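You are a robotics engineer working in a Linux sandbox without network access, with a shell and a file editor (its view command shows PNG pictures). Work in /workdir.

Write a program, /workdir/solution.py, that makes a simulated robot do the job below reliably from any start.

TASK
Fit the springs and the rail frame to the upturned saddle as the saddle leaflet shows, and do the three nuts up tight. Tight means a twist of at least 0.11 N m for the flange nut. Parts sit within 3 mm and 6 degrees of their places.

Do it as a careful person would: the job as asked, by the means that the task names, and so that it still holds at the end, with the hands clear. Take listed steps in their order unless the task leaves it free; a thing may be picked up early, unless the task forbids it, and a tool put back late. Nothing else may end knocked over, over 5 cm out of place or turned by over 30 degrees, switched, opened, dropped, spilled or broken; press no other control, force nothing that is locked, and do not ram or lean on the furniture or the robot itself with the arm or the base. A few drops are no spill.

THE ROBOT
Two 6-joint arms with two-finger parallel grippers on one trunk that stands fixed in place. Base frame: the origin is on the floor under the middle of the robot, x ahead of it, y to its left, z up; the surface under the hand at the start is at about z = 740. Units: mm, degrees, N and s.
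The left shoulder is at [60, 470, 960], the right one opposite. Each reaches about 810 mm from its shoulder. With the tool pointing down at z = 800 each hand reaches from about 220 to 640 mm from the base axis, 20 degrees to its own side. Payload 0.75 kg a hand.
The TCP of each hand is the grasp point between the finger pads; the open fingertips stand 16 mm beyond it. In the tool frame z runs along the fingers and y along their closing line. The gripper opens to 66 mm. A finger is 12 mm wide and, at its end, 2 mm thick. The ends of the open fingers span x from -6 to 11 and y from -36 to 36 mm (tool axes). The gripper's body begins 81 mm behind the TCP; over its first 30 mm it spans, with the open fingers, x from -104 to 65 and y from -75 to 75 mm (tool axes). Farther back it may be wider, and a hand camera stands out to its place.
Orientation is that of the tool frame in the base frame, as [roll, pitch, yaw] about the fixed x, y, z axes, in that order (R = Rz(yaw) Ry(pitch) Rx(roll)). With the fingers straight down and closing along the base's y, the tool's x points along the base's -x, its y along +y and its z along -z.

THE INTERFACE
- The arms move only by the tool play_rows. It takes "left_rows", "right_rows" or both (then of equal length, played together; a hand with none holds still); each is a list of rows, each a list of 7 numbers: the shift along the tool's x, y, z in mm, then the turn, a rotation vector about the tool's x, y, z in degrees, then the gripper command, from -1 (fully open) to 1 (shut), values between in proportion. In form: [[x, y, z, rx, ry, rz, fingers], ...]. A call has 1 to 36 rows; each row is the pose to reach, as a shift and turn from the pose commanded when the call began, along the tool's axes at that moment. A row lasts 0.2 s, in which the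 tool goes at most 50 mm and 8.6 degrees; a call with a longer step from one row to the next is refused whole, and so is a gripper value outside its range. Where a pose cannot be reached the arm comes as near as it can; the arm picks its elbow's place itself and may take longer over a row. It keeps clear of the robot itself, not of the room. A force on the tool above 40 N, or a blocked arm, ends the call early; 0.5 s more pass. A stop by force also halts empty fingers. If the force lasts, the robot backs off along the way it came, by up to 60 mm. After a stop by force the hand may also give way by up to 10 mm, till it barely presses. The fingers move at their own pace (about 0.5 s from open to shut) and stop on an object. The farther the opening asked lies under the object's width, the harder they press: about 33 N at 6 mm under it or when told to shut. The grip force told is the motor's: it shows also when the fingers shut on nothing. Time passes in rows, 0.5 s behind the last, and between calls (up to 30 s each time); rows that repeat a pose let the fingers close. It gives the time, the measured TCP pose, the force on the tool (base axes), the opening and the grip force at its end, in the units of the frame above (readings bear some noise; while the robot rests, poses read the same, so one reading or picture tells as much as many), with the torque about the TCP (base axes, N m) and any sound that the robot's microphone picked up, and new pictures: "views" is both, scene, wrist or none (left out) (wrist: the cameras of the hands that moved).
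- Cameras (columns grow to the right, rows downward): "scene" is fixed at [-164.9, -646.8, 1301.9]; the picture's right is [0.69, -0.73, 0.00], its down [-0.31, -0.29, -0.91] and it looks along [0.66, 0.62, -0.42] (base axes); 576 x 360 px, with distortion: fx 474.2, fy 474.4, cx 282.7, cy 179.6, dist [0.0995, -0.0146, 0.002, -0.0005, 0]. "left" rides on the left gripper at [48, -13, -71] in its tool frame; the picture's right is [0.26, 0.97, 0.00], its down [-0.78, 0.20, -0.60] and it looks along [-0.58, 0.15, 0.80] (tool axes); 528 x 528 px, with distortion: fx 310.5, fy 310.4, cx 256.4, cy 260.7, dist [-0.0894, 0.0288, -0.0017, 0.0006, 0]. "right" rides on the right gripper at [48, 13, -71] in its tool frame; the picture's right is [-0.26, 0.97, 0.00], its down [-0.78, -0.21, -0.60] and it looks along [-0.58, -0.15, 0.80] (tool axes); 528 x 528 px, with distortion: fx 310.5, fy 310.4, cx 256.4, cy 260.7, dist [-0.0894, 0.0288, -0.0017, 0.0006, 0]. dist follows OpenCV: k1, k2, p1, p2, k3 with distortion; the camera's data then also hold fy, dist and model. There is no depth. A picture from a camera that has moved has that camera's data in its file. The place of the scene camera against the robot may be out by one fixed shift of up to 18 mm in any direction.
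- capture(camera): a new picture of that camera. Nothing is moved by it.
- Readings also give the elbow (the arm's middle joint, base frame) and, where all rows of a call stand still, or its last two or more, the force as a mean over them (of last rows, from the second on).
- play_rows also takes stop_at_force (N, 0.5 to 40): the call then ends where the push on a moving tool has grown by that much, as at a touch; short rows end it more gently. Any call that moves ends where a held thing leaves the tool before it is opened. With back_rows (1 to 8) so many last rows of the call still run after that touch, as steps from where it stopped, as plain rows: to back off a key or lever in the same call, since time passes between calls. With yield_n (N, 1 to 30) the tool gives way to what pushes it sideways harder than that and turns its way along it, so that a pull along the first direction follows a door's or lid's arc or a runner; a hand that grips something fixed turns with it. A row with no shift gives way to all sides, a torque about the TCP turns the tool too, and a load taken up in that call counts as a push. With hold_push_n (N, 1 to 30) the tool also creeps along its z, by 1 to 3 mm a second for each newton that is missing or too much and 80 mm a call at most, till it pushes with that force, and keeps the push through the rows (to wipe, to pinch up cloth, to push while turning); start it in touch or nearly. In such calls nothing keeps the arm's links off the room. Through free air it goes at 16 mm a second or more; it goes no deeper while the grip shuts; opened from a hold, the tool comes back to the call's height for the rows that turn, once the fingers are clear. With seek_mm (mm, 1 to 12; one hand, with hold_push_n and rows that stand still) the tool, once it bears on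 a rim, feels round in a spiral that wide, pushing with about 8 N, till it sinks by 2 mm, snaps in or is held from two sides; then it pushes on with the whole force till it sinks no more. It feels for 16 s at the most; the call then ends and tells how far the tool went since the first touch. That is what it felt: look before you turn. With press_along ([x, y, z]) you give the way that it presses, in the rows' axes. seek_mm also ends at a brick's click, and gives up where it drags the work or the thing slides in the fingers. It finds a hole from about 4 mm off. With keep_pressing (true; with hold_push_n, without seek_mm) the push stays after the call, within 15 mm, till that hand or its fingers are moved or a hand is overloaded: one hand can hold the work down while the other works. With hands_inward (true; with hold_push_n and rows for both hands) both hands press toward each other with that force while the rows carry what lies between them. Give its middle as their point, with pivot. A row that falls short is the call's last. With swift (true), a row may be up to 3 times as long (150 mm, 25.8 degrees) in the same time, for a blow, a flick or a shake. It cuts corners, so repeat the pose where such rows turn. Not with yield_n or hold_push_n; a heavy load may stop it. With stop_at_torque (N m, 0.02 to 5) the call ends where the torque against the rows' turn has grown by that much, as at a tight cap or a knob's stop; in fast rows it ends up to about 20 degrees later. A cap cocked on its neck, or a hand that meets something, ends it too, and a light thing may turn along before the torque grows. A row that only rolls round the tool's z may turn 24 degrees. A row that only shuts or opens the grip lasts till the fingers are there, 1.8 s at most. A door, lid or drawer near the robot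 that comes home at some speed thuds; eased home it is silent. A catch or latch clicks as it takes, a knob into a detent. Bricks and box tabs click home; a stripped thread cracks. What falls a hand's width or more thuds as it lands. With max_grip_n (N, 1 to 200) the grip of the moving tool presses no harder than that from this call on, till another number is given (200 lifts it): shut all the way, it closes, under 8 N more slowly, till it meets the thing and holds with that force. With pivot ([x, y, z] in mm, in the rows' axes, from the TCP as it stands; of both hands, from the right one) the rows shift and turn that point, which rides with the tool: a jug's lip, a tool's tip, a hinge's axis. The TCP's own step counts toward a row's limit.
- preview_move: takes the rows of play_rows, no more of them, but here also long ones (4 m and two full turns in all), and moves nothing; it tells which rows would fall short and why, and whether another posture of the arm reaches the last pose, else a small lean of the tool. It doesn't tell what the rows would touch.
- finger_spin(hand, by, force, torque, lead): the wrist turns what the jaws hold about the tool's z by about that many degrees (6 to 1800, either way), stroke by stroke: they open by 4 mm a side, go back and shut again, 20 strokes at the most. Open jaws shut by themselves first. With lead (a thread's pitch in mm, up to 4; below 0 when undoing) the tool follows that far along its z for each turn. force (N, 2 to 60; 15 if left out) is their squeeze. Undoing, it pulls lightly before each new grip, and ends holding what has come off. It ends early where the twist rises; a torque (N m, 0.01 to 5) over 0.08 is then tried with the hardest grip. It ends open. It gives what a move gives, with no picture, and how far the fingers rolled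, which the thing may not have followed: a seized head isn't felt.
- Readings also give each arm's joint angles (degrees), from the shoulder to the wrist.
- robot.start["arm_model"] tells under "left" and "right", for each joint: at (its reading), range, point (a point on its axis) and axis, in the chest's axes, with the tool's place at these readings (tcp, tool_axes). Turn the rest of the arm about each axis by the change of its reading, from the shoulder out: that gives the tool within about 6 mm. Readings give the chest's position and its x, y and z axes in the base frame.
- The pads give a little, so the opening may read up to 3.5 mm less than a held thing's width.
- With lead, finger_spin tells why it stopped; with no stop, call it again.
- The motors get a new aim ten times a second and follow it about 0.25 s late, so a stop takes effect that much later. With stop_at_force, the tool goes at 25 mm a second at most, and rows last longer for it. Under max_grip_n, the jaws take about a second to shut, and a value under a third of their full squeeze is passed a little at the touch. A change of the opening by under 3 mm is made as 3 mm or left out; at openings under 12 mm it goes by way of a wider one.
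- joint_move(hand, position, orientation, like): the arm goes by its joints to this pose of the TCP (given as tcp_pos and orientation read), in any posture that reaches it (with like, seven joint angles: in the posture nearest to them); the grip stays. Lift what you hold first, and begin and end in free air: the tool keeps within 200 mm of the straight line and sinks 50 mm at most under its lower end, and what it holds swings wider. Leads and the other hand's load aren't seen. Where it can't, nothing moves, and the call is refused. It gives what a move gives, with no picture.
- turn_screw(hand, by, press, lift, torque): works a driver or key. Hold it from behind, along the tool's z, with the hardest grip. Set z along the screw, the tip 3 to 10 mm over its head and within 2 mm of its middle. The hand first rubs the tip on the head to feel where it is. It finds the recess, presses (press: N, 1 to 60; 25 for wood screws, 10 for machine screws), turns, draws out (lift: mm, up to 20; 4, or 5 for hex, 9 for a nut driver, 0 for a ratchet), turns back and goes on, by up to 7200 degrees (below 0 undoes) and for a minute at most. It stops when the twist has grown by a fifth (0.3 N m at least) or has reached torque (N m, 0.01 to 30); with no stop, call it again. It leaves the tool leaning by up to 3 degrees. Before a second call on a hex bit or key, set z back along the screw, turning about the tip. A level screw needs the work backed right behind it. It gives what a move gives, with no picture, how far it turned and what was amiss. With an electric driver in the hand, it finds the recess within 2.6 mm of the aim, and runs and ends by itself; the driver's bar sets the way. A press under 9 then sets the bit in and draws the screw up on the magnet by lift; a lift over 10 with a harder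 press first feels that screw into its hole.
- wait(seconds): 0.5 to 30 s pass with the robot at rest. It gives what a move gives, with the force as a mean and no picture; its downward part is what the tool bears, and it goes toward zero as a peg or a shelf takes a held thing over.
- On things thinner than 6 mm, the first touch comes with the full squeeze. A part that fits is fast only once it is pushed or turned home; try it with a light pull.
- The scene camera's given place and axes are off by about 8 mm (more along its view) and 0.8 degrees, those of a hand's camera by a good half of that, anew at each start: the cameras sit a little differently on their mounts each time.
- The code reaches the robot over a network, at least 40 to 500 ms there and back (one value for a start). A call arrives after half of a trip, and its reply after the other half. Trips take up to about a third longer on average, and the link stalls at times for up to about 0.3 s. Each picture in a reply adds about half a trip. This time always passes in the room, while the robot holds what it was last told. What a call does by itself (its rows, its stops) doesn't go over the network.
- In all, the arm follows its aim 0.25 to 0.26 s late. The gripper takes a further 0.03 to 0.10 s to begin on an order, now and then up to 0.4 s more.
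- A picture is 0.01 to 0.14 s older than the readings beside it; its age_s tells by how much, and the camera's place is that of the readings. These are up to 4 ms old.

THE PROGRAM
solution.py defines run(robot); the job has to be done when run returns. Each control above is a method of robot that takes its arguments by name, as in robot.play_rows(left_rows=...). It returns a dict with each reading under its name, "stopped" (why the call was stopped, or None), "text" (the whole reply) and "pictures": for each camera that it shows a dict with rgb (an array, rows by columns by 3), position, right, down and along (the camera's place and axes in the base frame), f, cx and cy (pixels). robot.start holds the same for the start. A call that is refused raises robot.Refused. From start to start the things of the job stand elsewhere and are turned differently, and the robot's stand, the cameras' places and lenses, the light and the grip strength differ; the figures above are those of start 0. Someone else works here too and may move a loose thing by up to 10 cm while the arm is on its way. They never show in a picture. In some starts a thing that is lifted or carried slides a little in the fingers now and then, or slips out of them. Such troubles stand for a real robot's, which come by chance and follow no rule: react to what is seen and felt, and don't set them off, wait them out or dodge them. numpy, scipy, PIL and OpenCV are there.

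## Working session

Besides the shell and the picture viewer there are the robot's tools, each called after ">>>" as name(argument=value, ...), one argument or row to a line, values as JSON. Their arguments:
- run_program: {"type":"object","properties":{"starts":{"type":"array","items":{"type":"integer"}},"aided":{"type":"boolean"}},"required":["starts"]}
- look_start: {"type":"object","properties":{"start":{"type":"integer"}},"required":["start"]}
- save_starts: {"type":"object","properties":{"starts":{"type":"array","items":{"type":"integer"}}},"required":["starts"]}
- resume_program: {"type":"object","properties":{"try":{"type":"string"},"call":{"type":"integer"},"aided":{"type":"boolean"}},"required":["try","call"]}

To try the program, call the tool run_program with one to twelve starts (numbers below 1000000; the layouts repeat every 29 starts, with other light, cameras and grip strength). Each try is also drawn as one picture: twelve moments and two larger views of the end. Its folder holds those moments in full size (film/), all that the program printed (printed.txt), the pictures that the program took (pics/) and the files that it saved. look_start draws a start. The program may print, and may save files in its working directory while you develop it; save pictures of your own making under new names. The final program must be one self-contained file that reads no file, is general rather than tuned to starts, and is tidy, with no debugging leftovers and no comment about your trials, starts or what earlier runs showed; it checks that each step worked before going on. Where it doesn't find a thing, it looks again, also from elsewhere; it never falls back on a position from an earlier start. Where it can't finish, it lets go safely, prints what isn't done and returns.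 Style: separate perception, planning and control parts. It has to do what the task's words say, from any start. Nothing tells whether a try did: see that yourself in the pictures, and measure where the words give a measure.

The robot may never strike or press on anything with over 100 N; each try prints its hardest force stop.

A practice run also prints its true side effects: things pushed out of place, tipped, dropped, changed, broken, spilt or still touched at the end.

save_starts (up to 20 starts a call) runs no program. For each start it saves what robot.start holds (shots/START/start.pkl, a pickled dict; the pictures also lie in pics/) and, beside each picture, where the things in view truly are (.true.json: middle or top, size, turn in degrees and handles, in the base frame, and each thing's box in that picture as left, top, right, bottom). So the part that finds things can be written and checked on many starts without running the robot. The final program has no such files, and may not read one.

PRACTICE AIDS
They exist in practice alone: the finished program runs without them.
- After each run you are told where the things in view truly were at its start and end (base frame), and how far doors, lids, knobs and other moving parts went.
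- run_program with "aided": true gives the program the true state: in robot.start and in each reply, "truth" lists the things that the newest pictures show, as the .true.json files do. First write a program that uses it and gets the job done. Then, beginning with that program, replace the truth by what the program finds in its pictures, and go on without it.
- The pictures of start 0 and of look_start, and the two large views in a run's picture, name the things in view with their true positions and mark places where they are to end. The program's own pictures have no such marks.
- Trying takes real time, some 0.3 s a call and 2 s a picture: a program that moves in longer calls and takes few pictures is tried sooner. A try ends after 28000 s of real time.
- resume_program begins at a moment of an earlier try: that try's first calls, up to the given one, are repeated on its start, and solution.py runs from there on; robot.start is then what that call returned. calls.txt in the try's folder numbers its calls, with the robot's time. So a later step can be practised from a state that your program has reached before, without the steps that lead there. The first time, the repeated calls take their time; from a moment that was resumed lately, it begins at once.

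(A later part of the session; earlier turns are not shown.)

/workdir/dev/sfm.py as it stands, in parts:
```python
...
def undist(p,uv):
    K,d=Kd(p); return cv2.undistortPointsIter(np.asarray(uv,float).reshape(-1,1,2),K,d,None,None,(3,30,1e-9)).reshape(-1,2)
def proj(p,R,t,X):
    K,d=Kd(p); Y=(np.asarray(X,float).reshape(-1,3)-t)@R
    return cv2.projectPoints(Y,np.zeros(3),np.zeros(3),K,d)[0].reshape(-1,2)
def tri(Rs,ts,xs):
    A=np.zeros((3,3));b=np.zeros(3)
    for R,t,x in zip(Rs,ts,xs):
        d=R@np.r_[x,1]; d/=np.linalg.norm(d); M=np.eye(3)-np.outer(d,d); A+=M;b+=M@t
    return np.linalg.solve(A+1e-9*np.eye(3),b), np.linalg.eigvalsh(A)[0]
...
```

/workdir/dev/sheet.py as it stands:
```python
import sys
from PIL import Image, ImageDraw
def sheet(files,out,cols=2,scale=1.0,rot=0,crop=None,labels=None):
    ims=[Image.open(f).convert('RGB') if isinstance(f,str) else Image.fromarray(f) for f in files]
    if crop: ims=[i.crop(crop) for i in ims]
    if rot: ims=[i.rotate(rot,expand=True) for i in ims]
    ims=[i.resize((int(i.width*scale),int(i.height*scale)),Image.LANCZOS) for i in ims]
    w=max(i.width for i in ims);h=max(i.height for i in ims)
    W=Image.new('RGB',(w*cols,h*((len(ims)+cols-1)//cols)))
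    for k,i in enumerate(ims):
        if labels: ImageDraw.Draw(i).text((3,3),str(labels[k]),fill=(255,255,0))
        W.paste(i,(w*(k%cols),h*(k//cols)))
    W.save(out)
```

View /workdir/tmp/a.png

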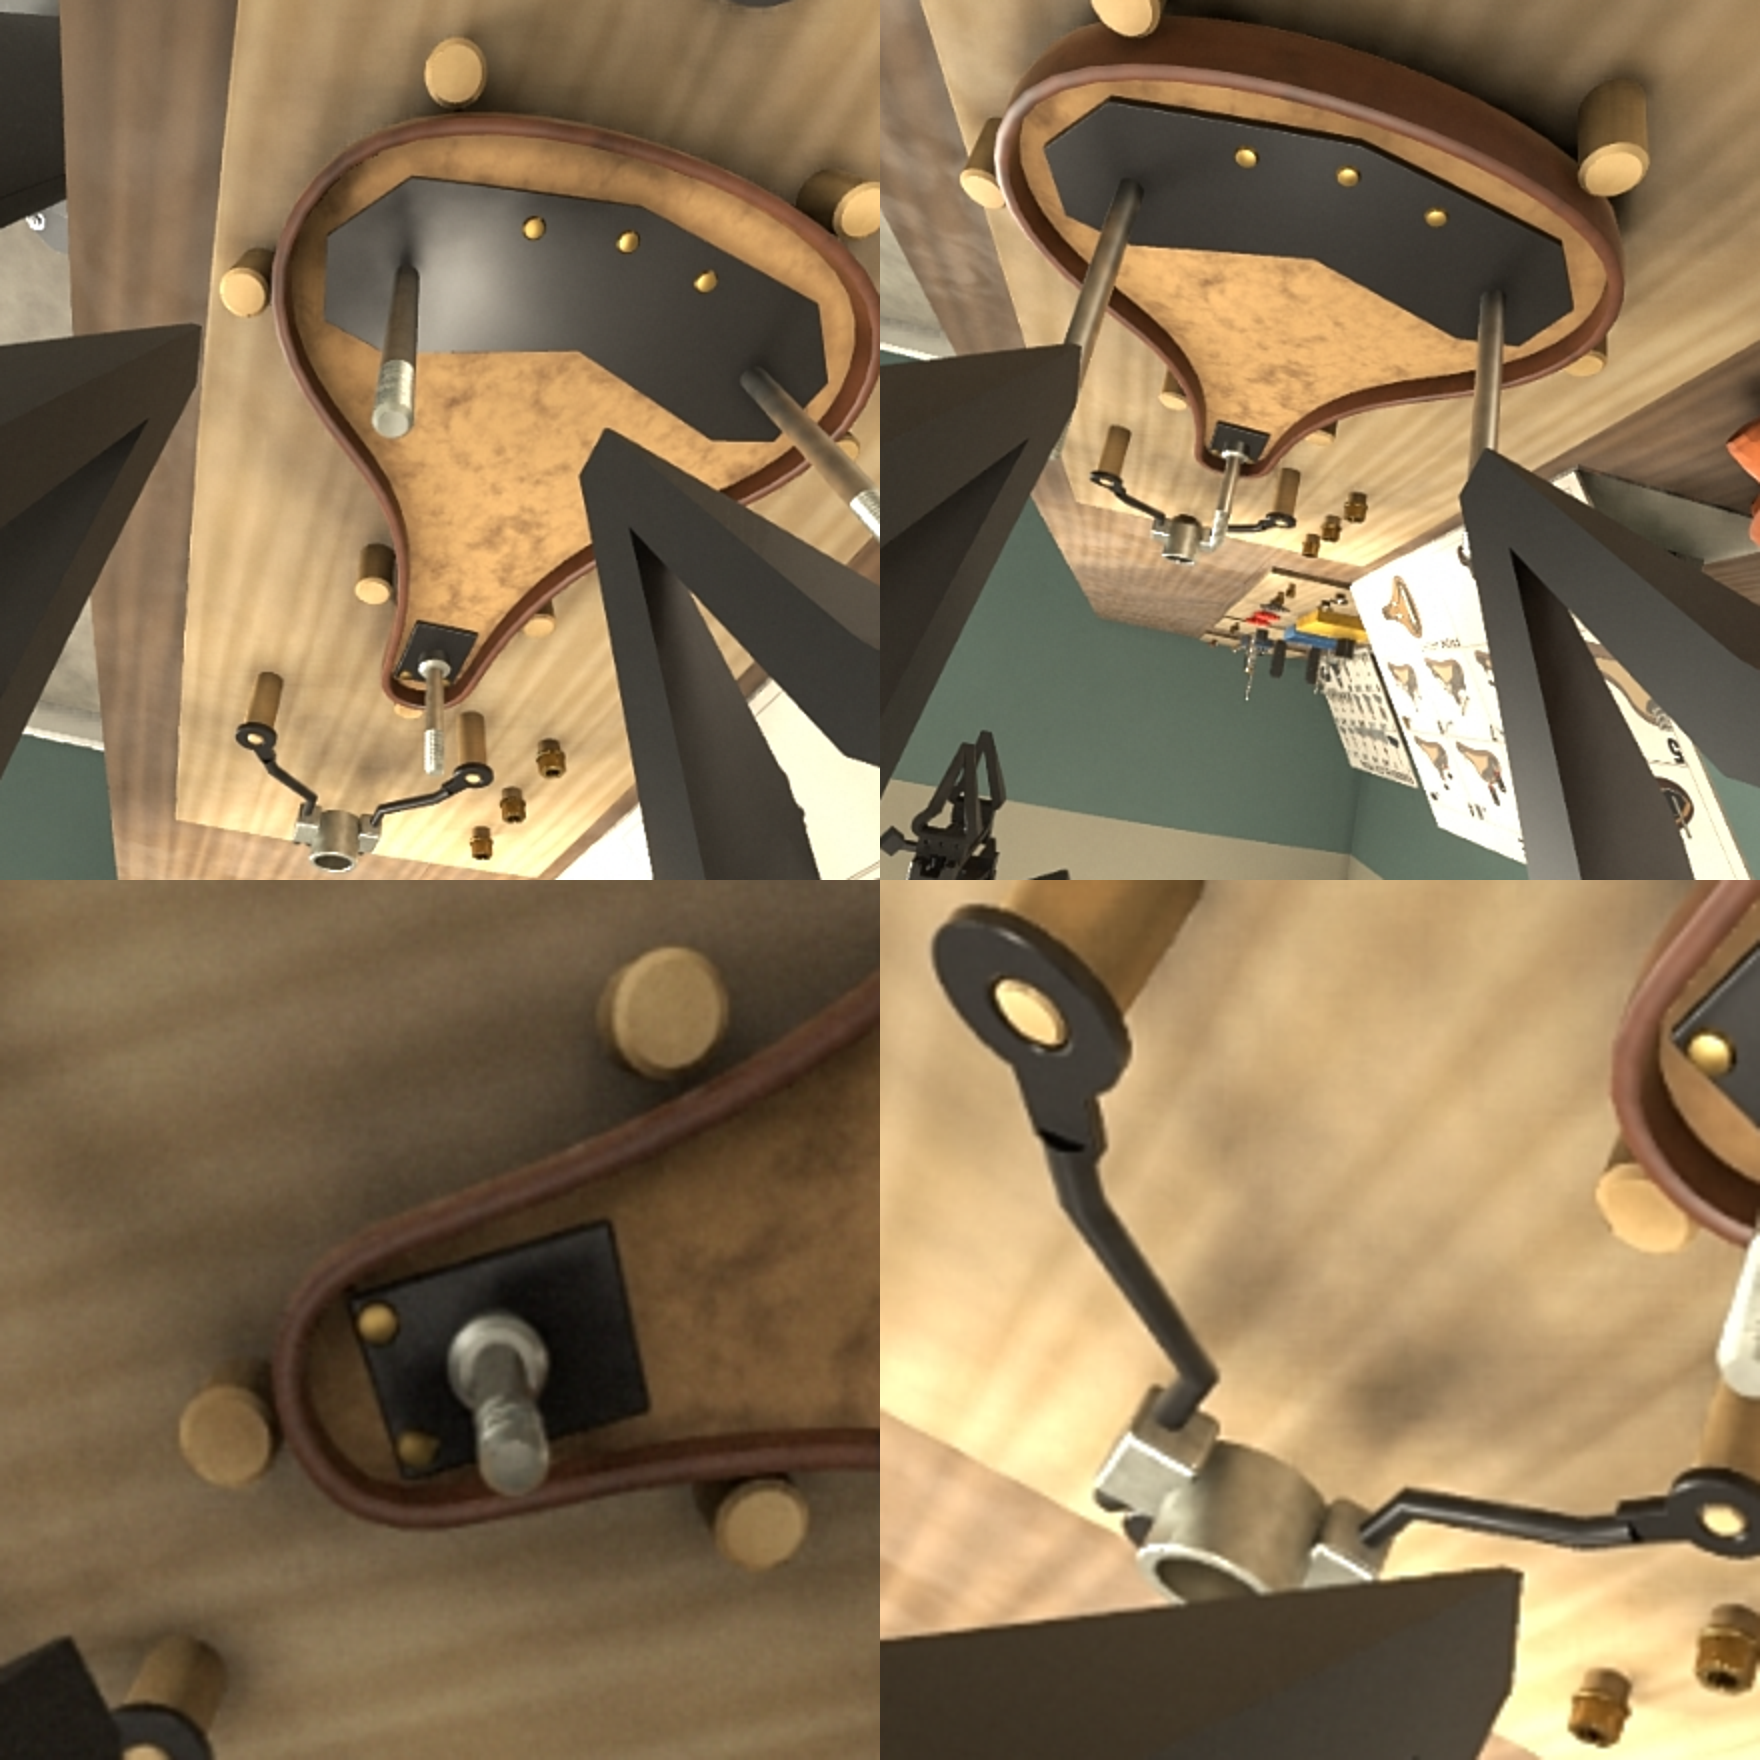

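View /workdir/tmp/b.png

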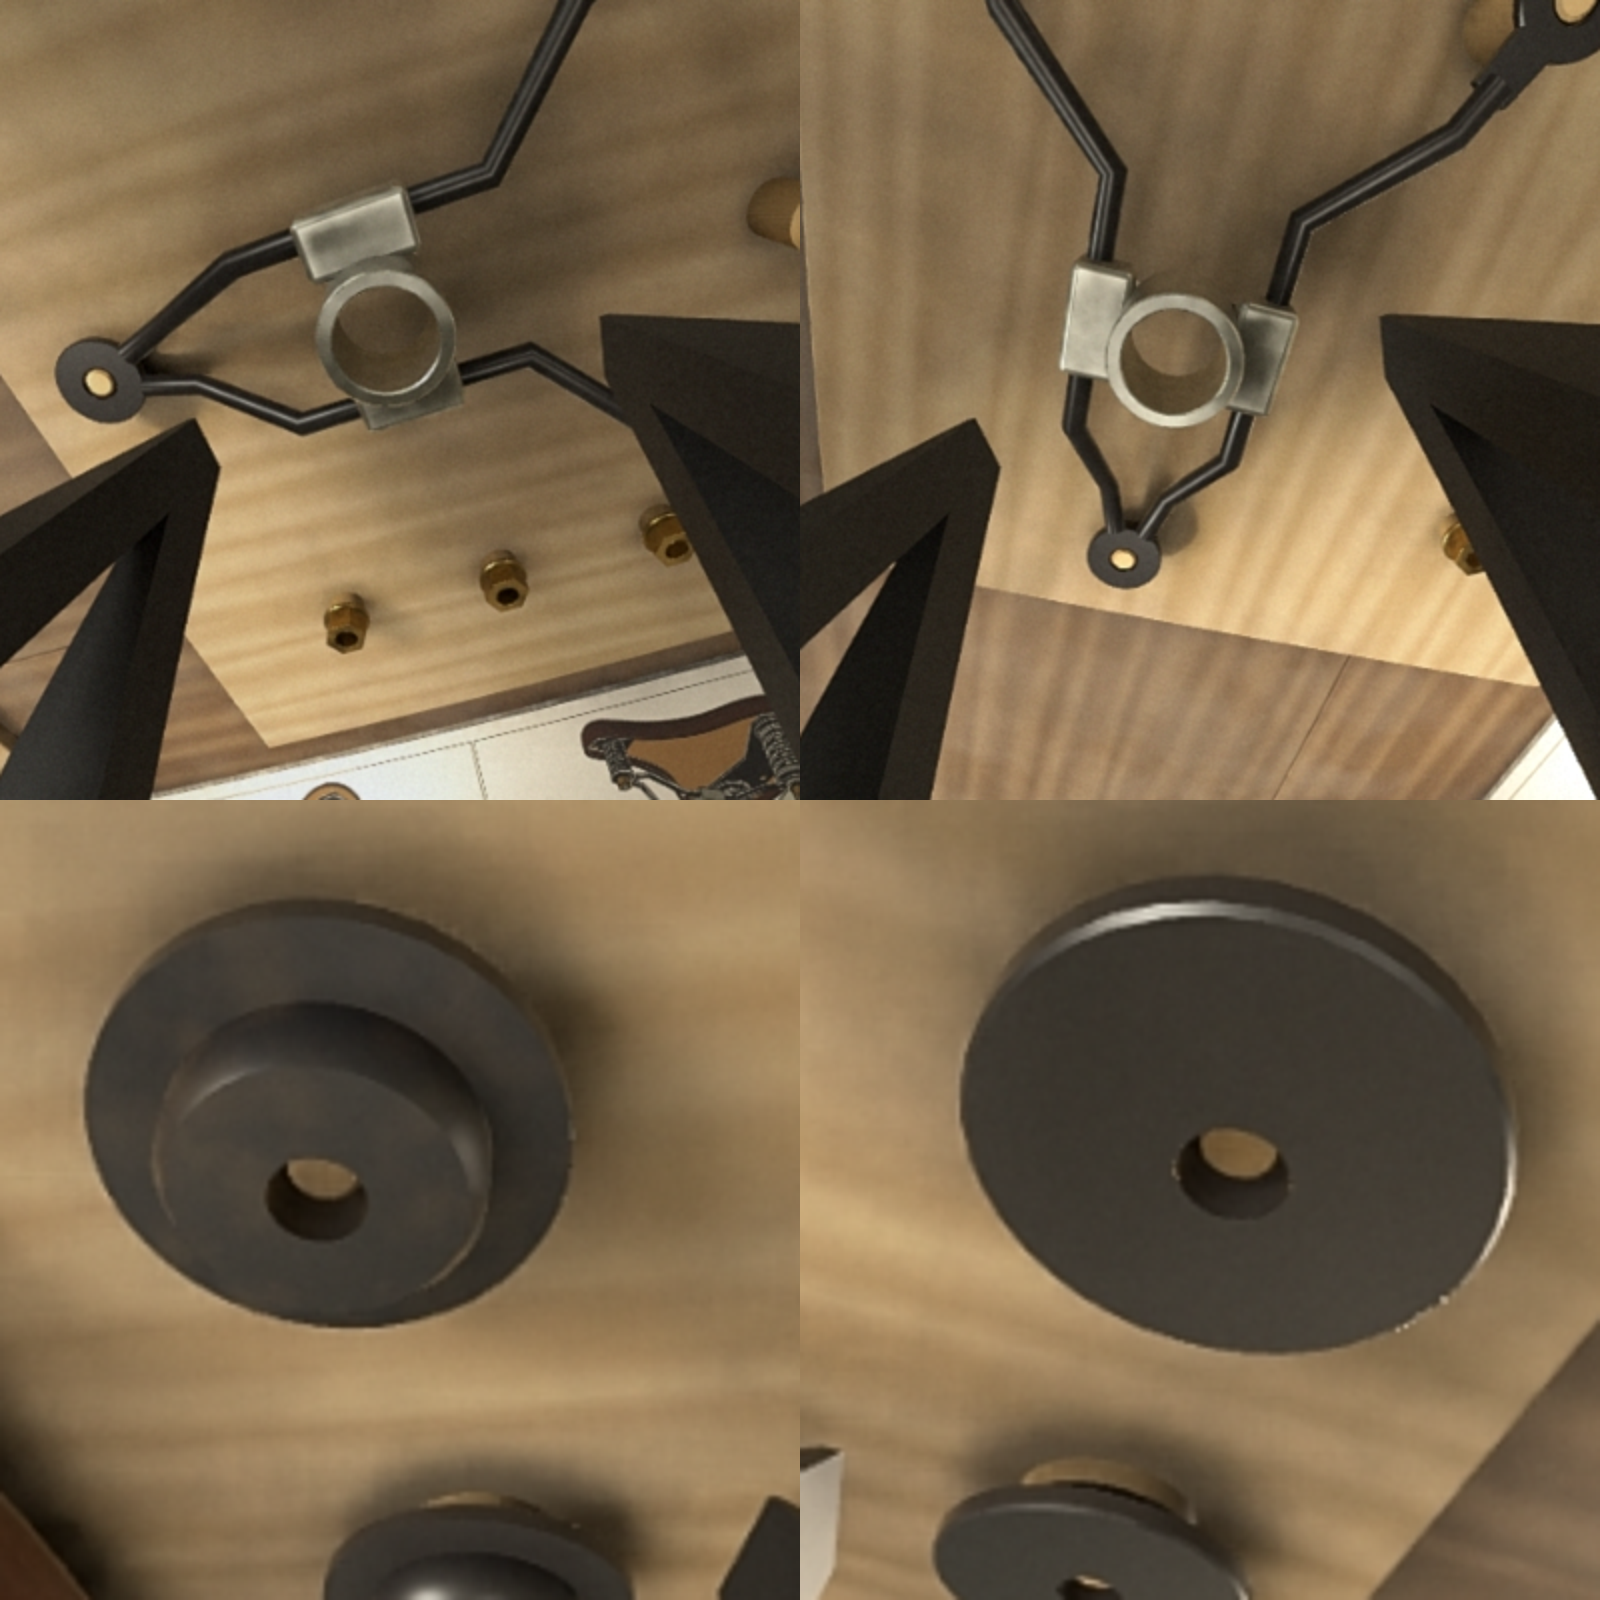

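```bash
cd /workdir; cat > dev/click.py <<'E'
import sys; sys.path.insert(0,'/workdir/dev')
from sfm import *
from sheet import sheet
np.set_printoptions(precision=1,suppress=True,linewidth=200)
V=pickle.load(open('/workdir/tmp/V11.pkl','rb')); P=[r['pictures'][r['side']] for r in V]
Rs,ts,X,ci,pi,x,e=pickle.load(open('/workdir/tmp/sfm11.pkl','rb'))
def T(*obs):
    c=[o[0] for o in obs]; xs=[undist(P[o[0]],[o[1]])[0] for o in obs]
    Xp,_=tri(Rs[c],ts[c],xs)
    return Xp, max(np.linalg.norm(proj(P[i],Rs[i],ts[i],Xp)[0]-o[1]) for i,o in zip(c,obs))
def cr(i,org,s,off): return lambda u,v:(i,np.array([(u-off[0]+.5)/s-.5+org[0],(v-off[1]+.5)/s-.5+org[1]]))
def onz(o,z):
    i,uv=o; d=Rs[i]@np.r_[undist(P[i],[uv])[0],1]; return ts[i]+d*(z-ts[i][2])/d[2]
def ortho(i,x0,x1,y0,y1,z,s):
    gx,gy=np.meshgrid(np.arange(x0,x1,1/s),np.arange(y0,y1,1/s),indexing='ij')
    uv=proj(P[i],Rs[i],ts[i],np.c_[gx.ravel(),gy.ravel(),np.full(gx.size,z)]).reshape(gx.shape+(2,)).astype(np.float32)
    return cv2.remap(P[i]['rgb'],uv[...,0],uv[...,1],cv2.INTER_CUBIC)
E
python3 - <<'E'
import sys; sys.path.insert(0,'dev')
from click import *
a=cr(17,(60,10),2,(0,0)); b=cr(25,(60,0),2,(880,0)); c=cr(54,(130,20),4,(0,880)); d=cr(24,(0,0),4,(880,880))
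for n,o in dict(p1=(a(413,176),b(1113,97)),p2=(a(327,235),b(1046,146)),p3=(a(326,319),b(1050,212)),p5=(a(580,352),b(1313,259)),p6=(a(713,440),b(1460,338)),p8=(a(826,393),b(1573,309)),p9=(a(819,302),b(1563,243)),p10=(a(640,206),b(1357,145)),
  r1=(a(535,228),b(1246,157)),r2=(a(628,242),b(1348,175)),r3=(a(706,280),b(1436,216)),
  peg1=(a(243,291),b(980,187)),peg2=(a(861,211),b(1614,170)),peg3=(a(372,589),b(1172,400),c(669,1012)),peg4=(a(538,626),c(762,1525)),peg5=(c(223,1440),d(1643,1213)),
  nosetop=(a(434,767),c(516,1463)),boss=(a(434,667),c(499,1365)),np1=(a(416,621),c(609,1221)),np2=(a(477,631),c(650,1410)),nr=(c(377,1323),d(1710,1053)),
  post1=(a(256,737),b(1105,480),d(1030,1012)),post2=(a(476,777),b(1280,523),d(1722,1520))).items():
    print(n,*T(*o))
print('p4',onz(a(385,352),772),'np3',onz(c(348,1297),772),onz(c(400,1478),772))
a=cr(61,(50,0),2,(0,0)); b=cr(64,(60,0),2,(800,0))
for n,o in dict(eye=(a(98,382),b(1123,559)),tube=(a(387,339),b(1175,360)),k1=(a(490,173),b(1112,172)),k2=(a(530,354),b(1303,221)),k3=(a(228,266),b(1074,428)),k4=(a(302,425),b(1228,461)),k5=(a(200,386),b(1166,501)),
  b1=(a(405,187),b(1075,262)),b2=(a(295,222),b(1063,368)),b3=(a(465,404),b(1298,313)),b4=(a(370,429),b(1268,415)),corner=(a(269,747),)*2).items():
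    print(n,*T(*o))
ok=np.bincount(pi,minlength=len(X))>=3
for nm,m in [('board',(X[:,0]>335)&(X[:,0]<625)&(np.abs(X[:,1]-10)<365)&(np.abs(X[:,2]-749)<4)),('felt',(np.abs(X[:,0]-455)<40)&(np.abs(X[:,1]-10)<45)&(np.abs(X[:,2]-770)<15))]:
    Y=X[m&ok]; A=np.c_[Y[:,:2]-[480,10],np.ones(len(Y))]; s=np.linalg.lstsq(A,Y[:,2],rcond=None)[0]; print(nm,len(Y),s*[1000,1000,1],np.std(A@s-Y[:,2]))
E
```

```text
p1 [393.8 113.5 767.3] 0.2096681260611641
p2 [373.9  91.6 767.4] 0.4546408530828423
p3 [376.4  69.7 773.2] 4.2244638713870115
p5 [458.6  79.  772.2] 0.697432730006794
p6 [519.   61.6 773.1] 0.3523464125700979
p8 [547.1  88.5 770.8] 1.4674055617197512
p9 [523.3 115.2 772.9] 0.3074055072716734
p10 [457.1 124.1 771.9] 0.23675804777489748
r1 [430.7 110.4 771.8] 0.20489500493116924
r2 [458.2 114.2 771.8] 0.13640368449597678
r3 [485.4 111.  773.3] 0.017568200118679544
peg1 [351.4  69.3 768.9] 0.8274004006220116
peg2 [518.7 141.2 772.9] 0.5791672892203252
peg3 [420.6 -45.5 770.8] 1.0267102363779315
peg4 [496.7 -45.  774. ] 0.07022159225576624
peg5 [ 459.6 -125.2  772.8] 0.2628509461239903
nosetop [457.5 -80.2 828.5] 0.8909607759737842
boss [459.1 -80.3 778.1] 0.15091219126282784
np1 [444.8 -59.5 770.9] 0.6602670295577233
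np2 [473.7 -59.1 770.6] 0.7060363534450744
nr [449.4 -96.5 773.1] 0.07611653375675245
post1 [ 385.3 -155.8  784. ] 0.5789295562053748
post2 [ 503.8 -153.2  789.6] 1.1530139452849706
p4 [399.   62.1 772. ] np3 [444.9 -99.6 772. ] [ 473.6 -100.4  772. ]
eye [ 446.3 -322.9  761. ] 0.28027744579448
tube [ 444.3 -235.7  808.2] 0.21045695309845797
k1 [ 423.9 -205.8  787.3] 0.0824480327325902
k2 [ 465.7 -205.2  788.3] 0.02284174199967737
k3 [ 424.8 -266.   786.3] 0.22956413064686482
k4 [ 465.1 -264.3  790.4] 0.24405682907716889
k5 [ 454.7 -292.6  768.2] 0.15917815893507944
b1 [ 420.  -223.8  795.7] 0.21209968540407287
b2 [ 420.2 -247.7  793.5] 1.1727661492137427
b3 [ 469.5 -223.4  795.7] 1.3677813476437477
b4 [ 470.3 -248.2  793.7] 0.4245567721376183
corner [ 494.6 -277.9  861.2] 1.3955105116919846e-06
board 357 [ 15.3  -1.  749.8] 1.7723666935498006
felt 434 [ 30.5 -10.9 770.3] 1.0373451762155335
```

```bash
cd /workdir; ls . dev tmp runs; python3 - <<'E'
import sys; sys.path.insert(0,'dev')
from click import *
from PIL import Image, ImageDraw
def grid(im,x0,y0,s,step=20):
    I=Image.fromarray(im); D=ImageDraw.Draw(I)
    for x in range(int(np.ceil(x0/step))*step,int(x0+im.shape[0]/s),step):
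        D.line([(0,(x-x0)*s),(12,(x-x0)*s)],fill=(0,255,255)); D.text((14,(x-x0)*s-5),str(x),fill=(0,255,255))
    for y in range(int(np.ceil(y0/step))*step,int(y0+im.shape[1]/s),step):
        D.line([((y-y0)*s,0),((y-y0)*s,12)],fill=(0,255,255)); D.text(((y-y0)*s-8,14),str(y),fill=(0,255,255))
    return np.array(I)
sheet([grid(ortho(i,335,580,-140,165,780,3),335,-140,3) for i in (8,6)],'tmp/a.png',2)
E
```

```text
.:
dev
pics
runs
shots
solution.py
start0
tmp

dev:
__pycache__
base.py
click.py
kin.py
sfm.py
sheet.py

runs:
003_start9
004_start0
005_start0
006_start11

tmp:
V11.pkl
a.png
b.png
scenes0.png
scenes1.png
sfm11.pkl
tab.py
```

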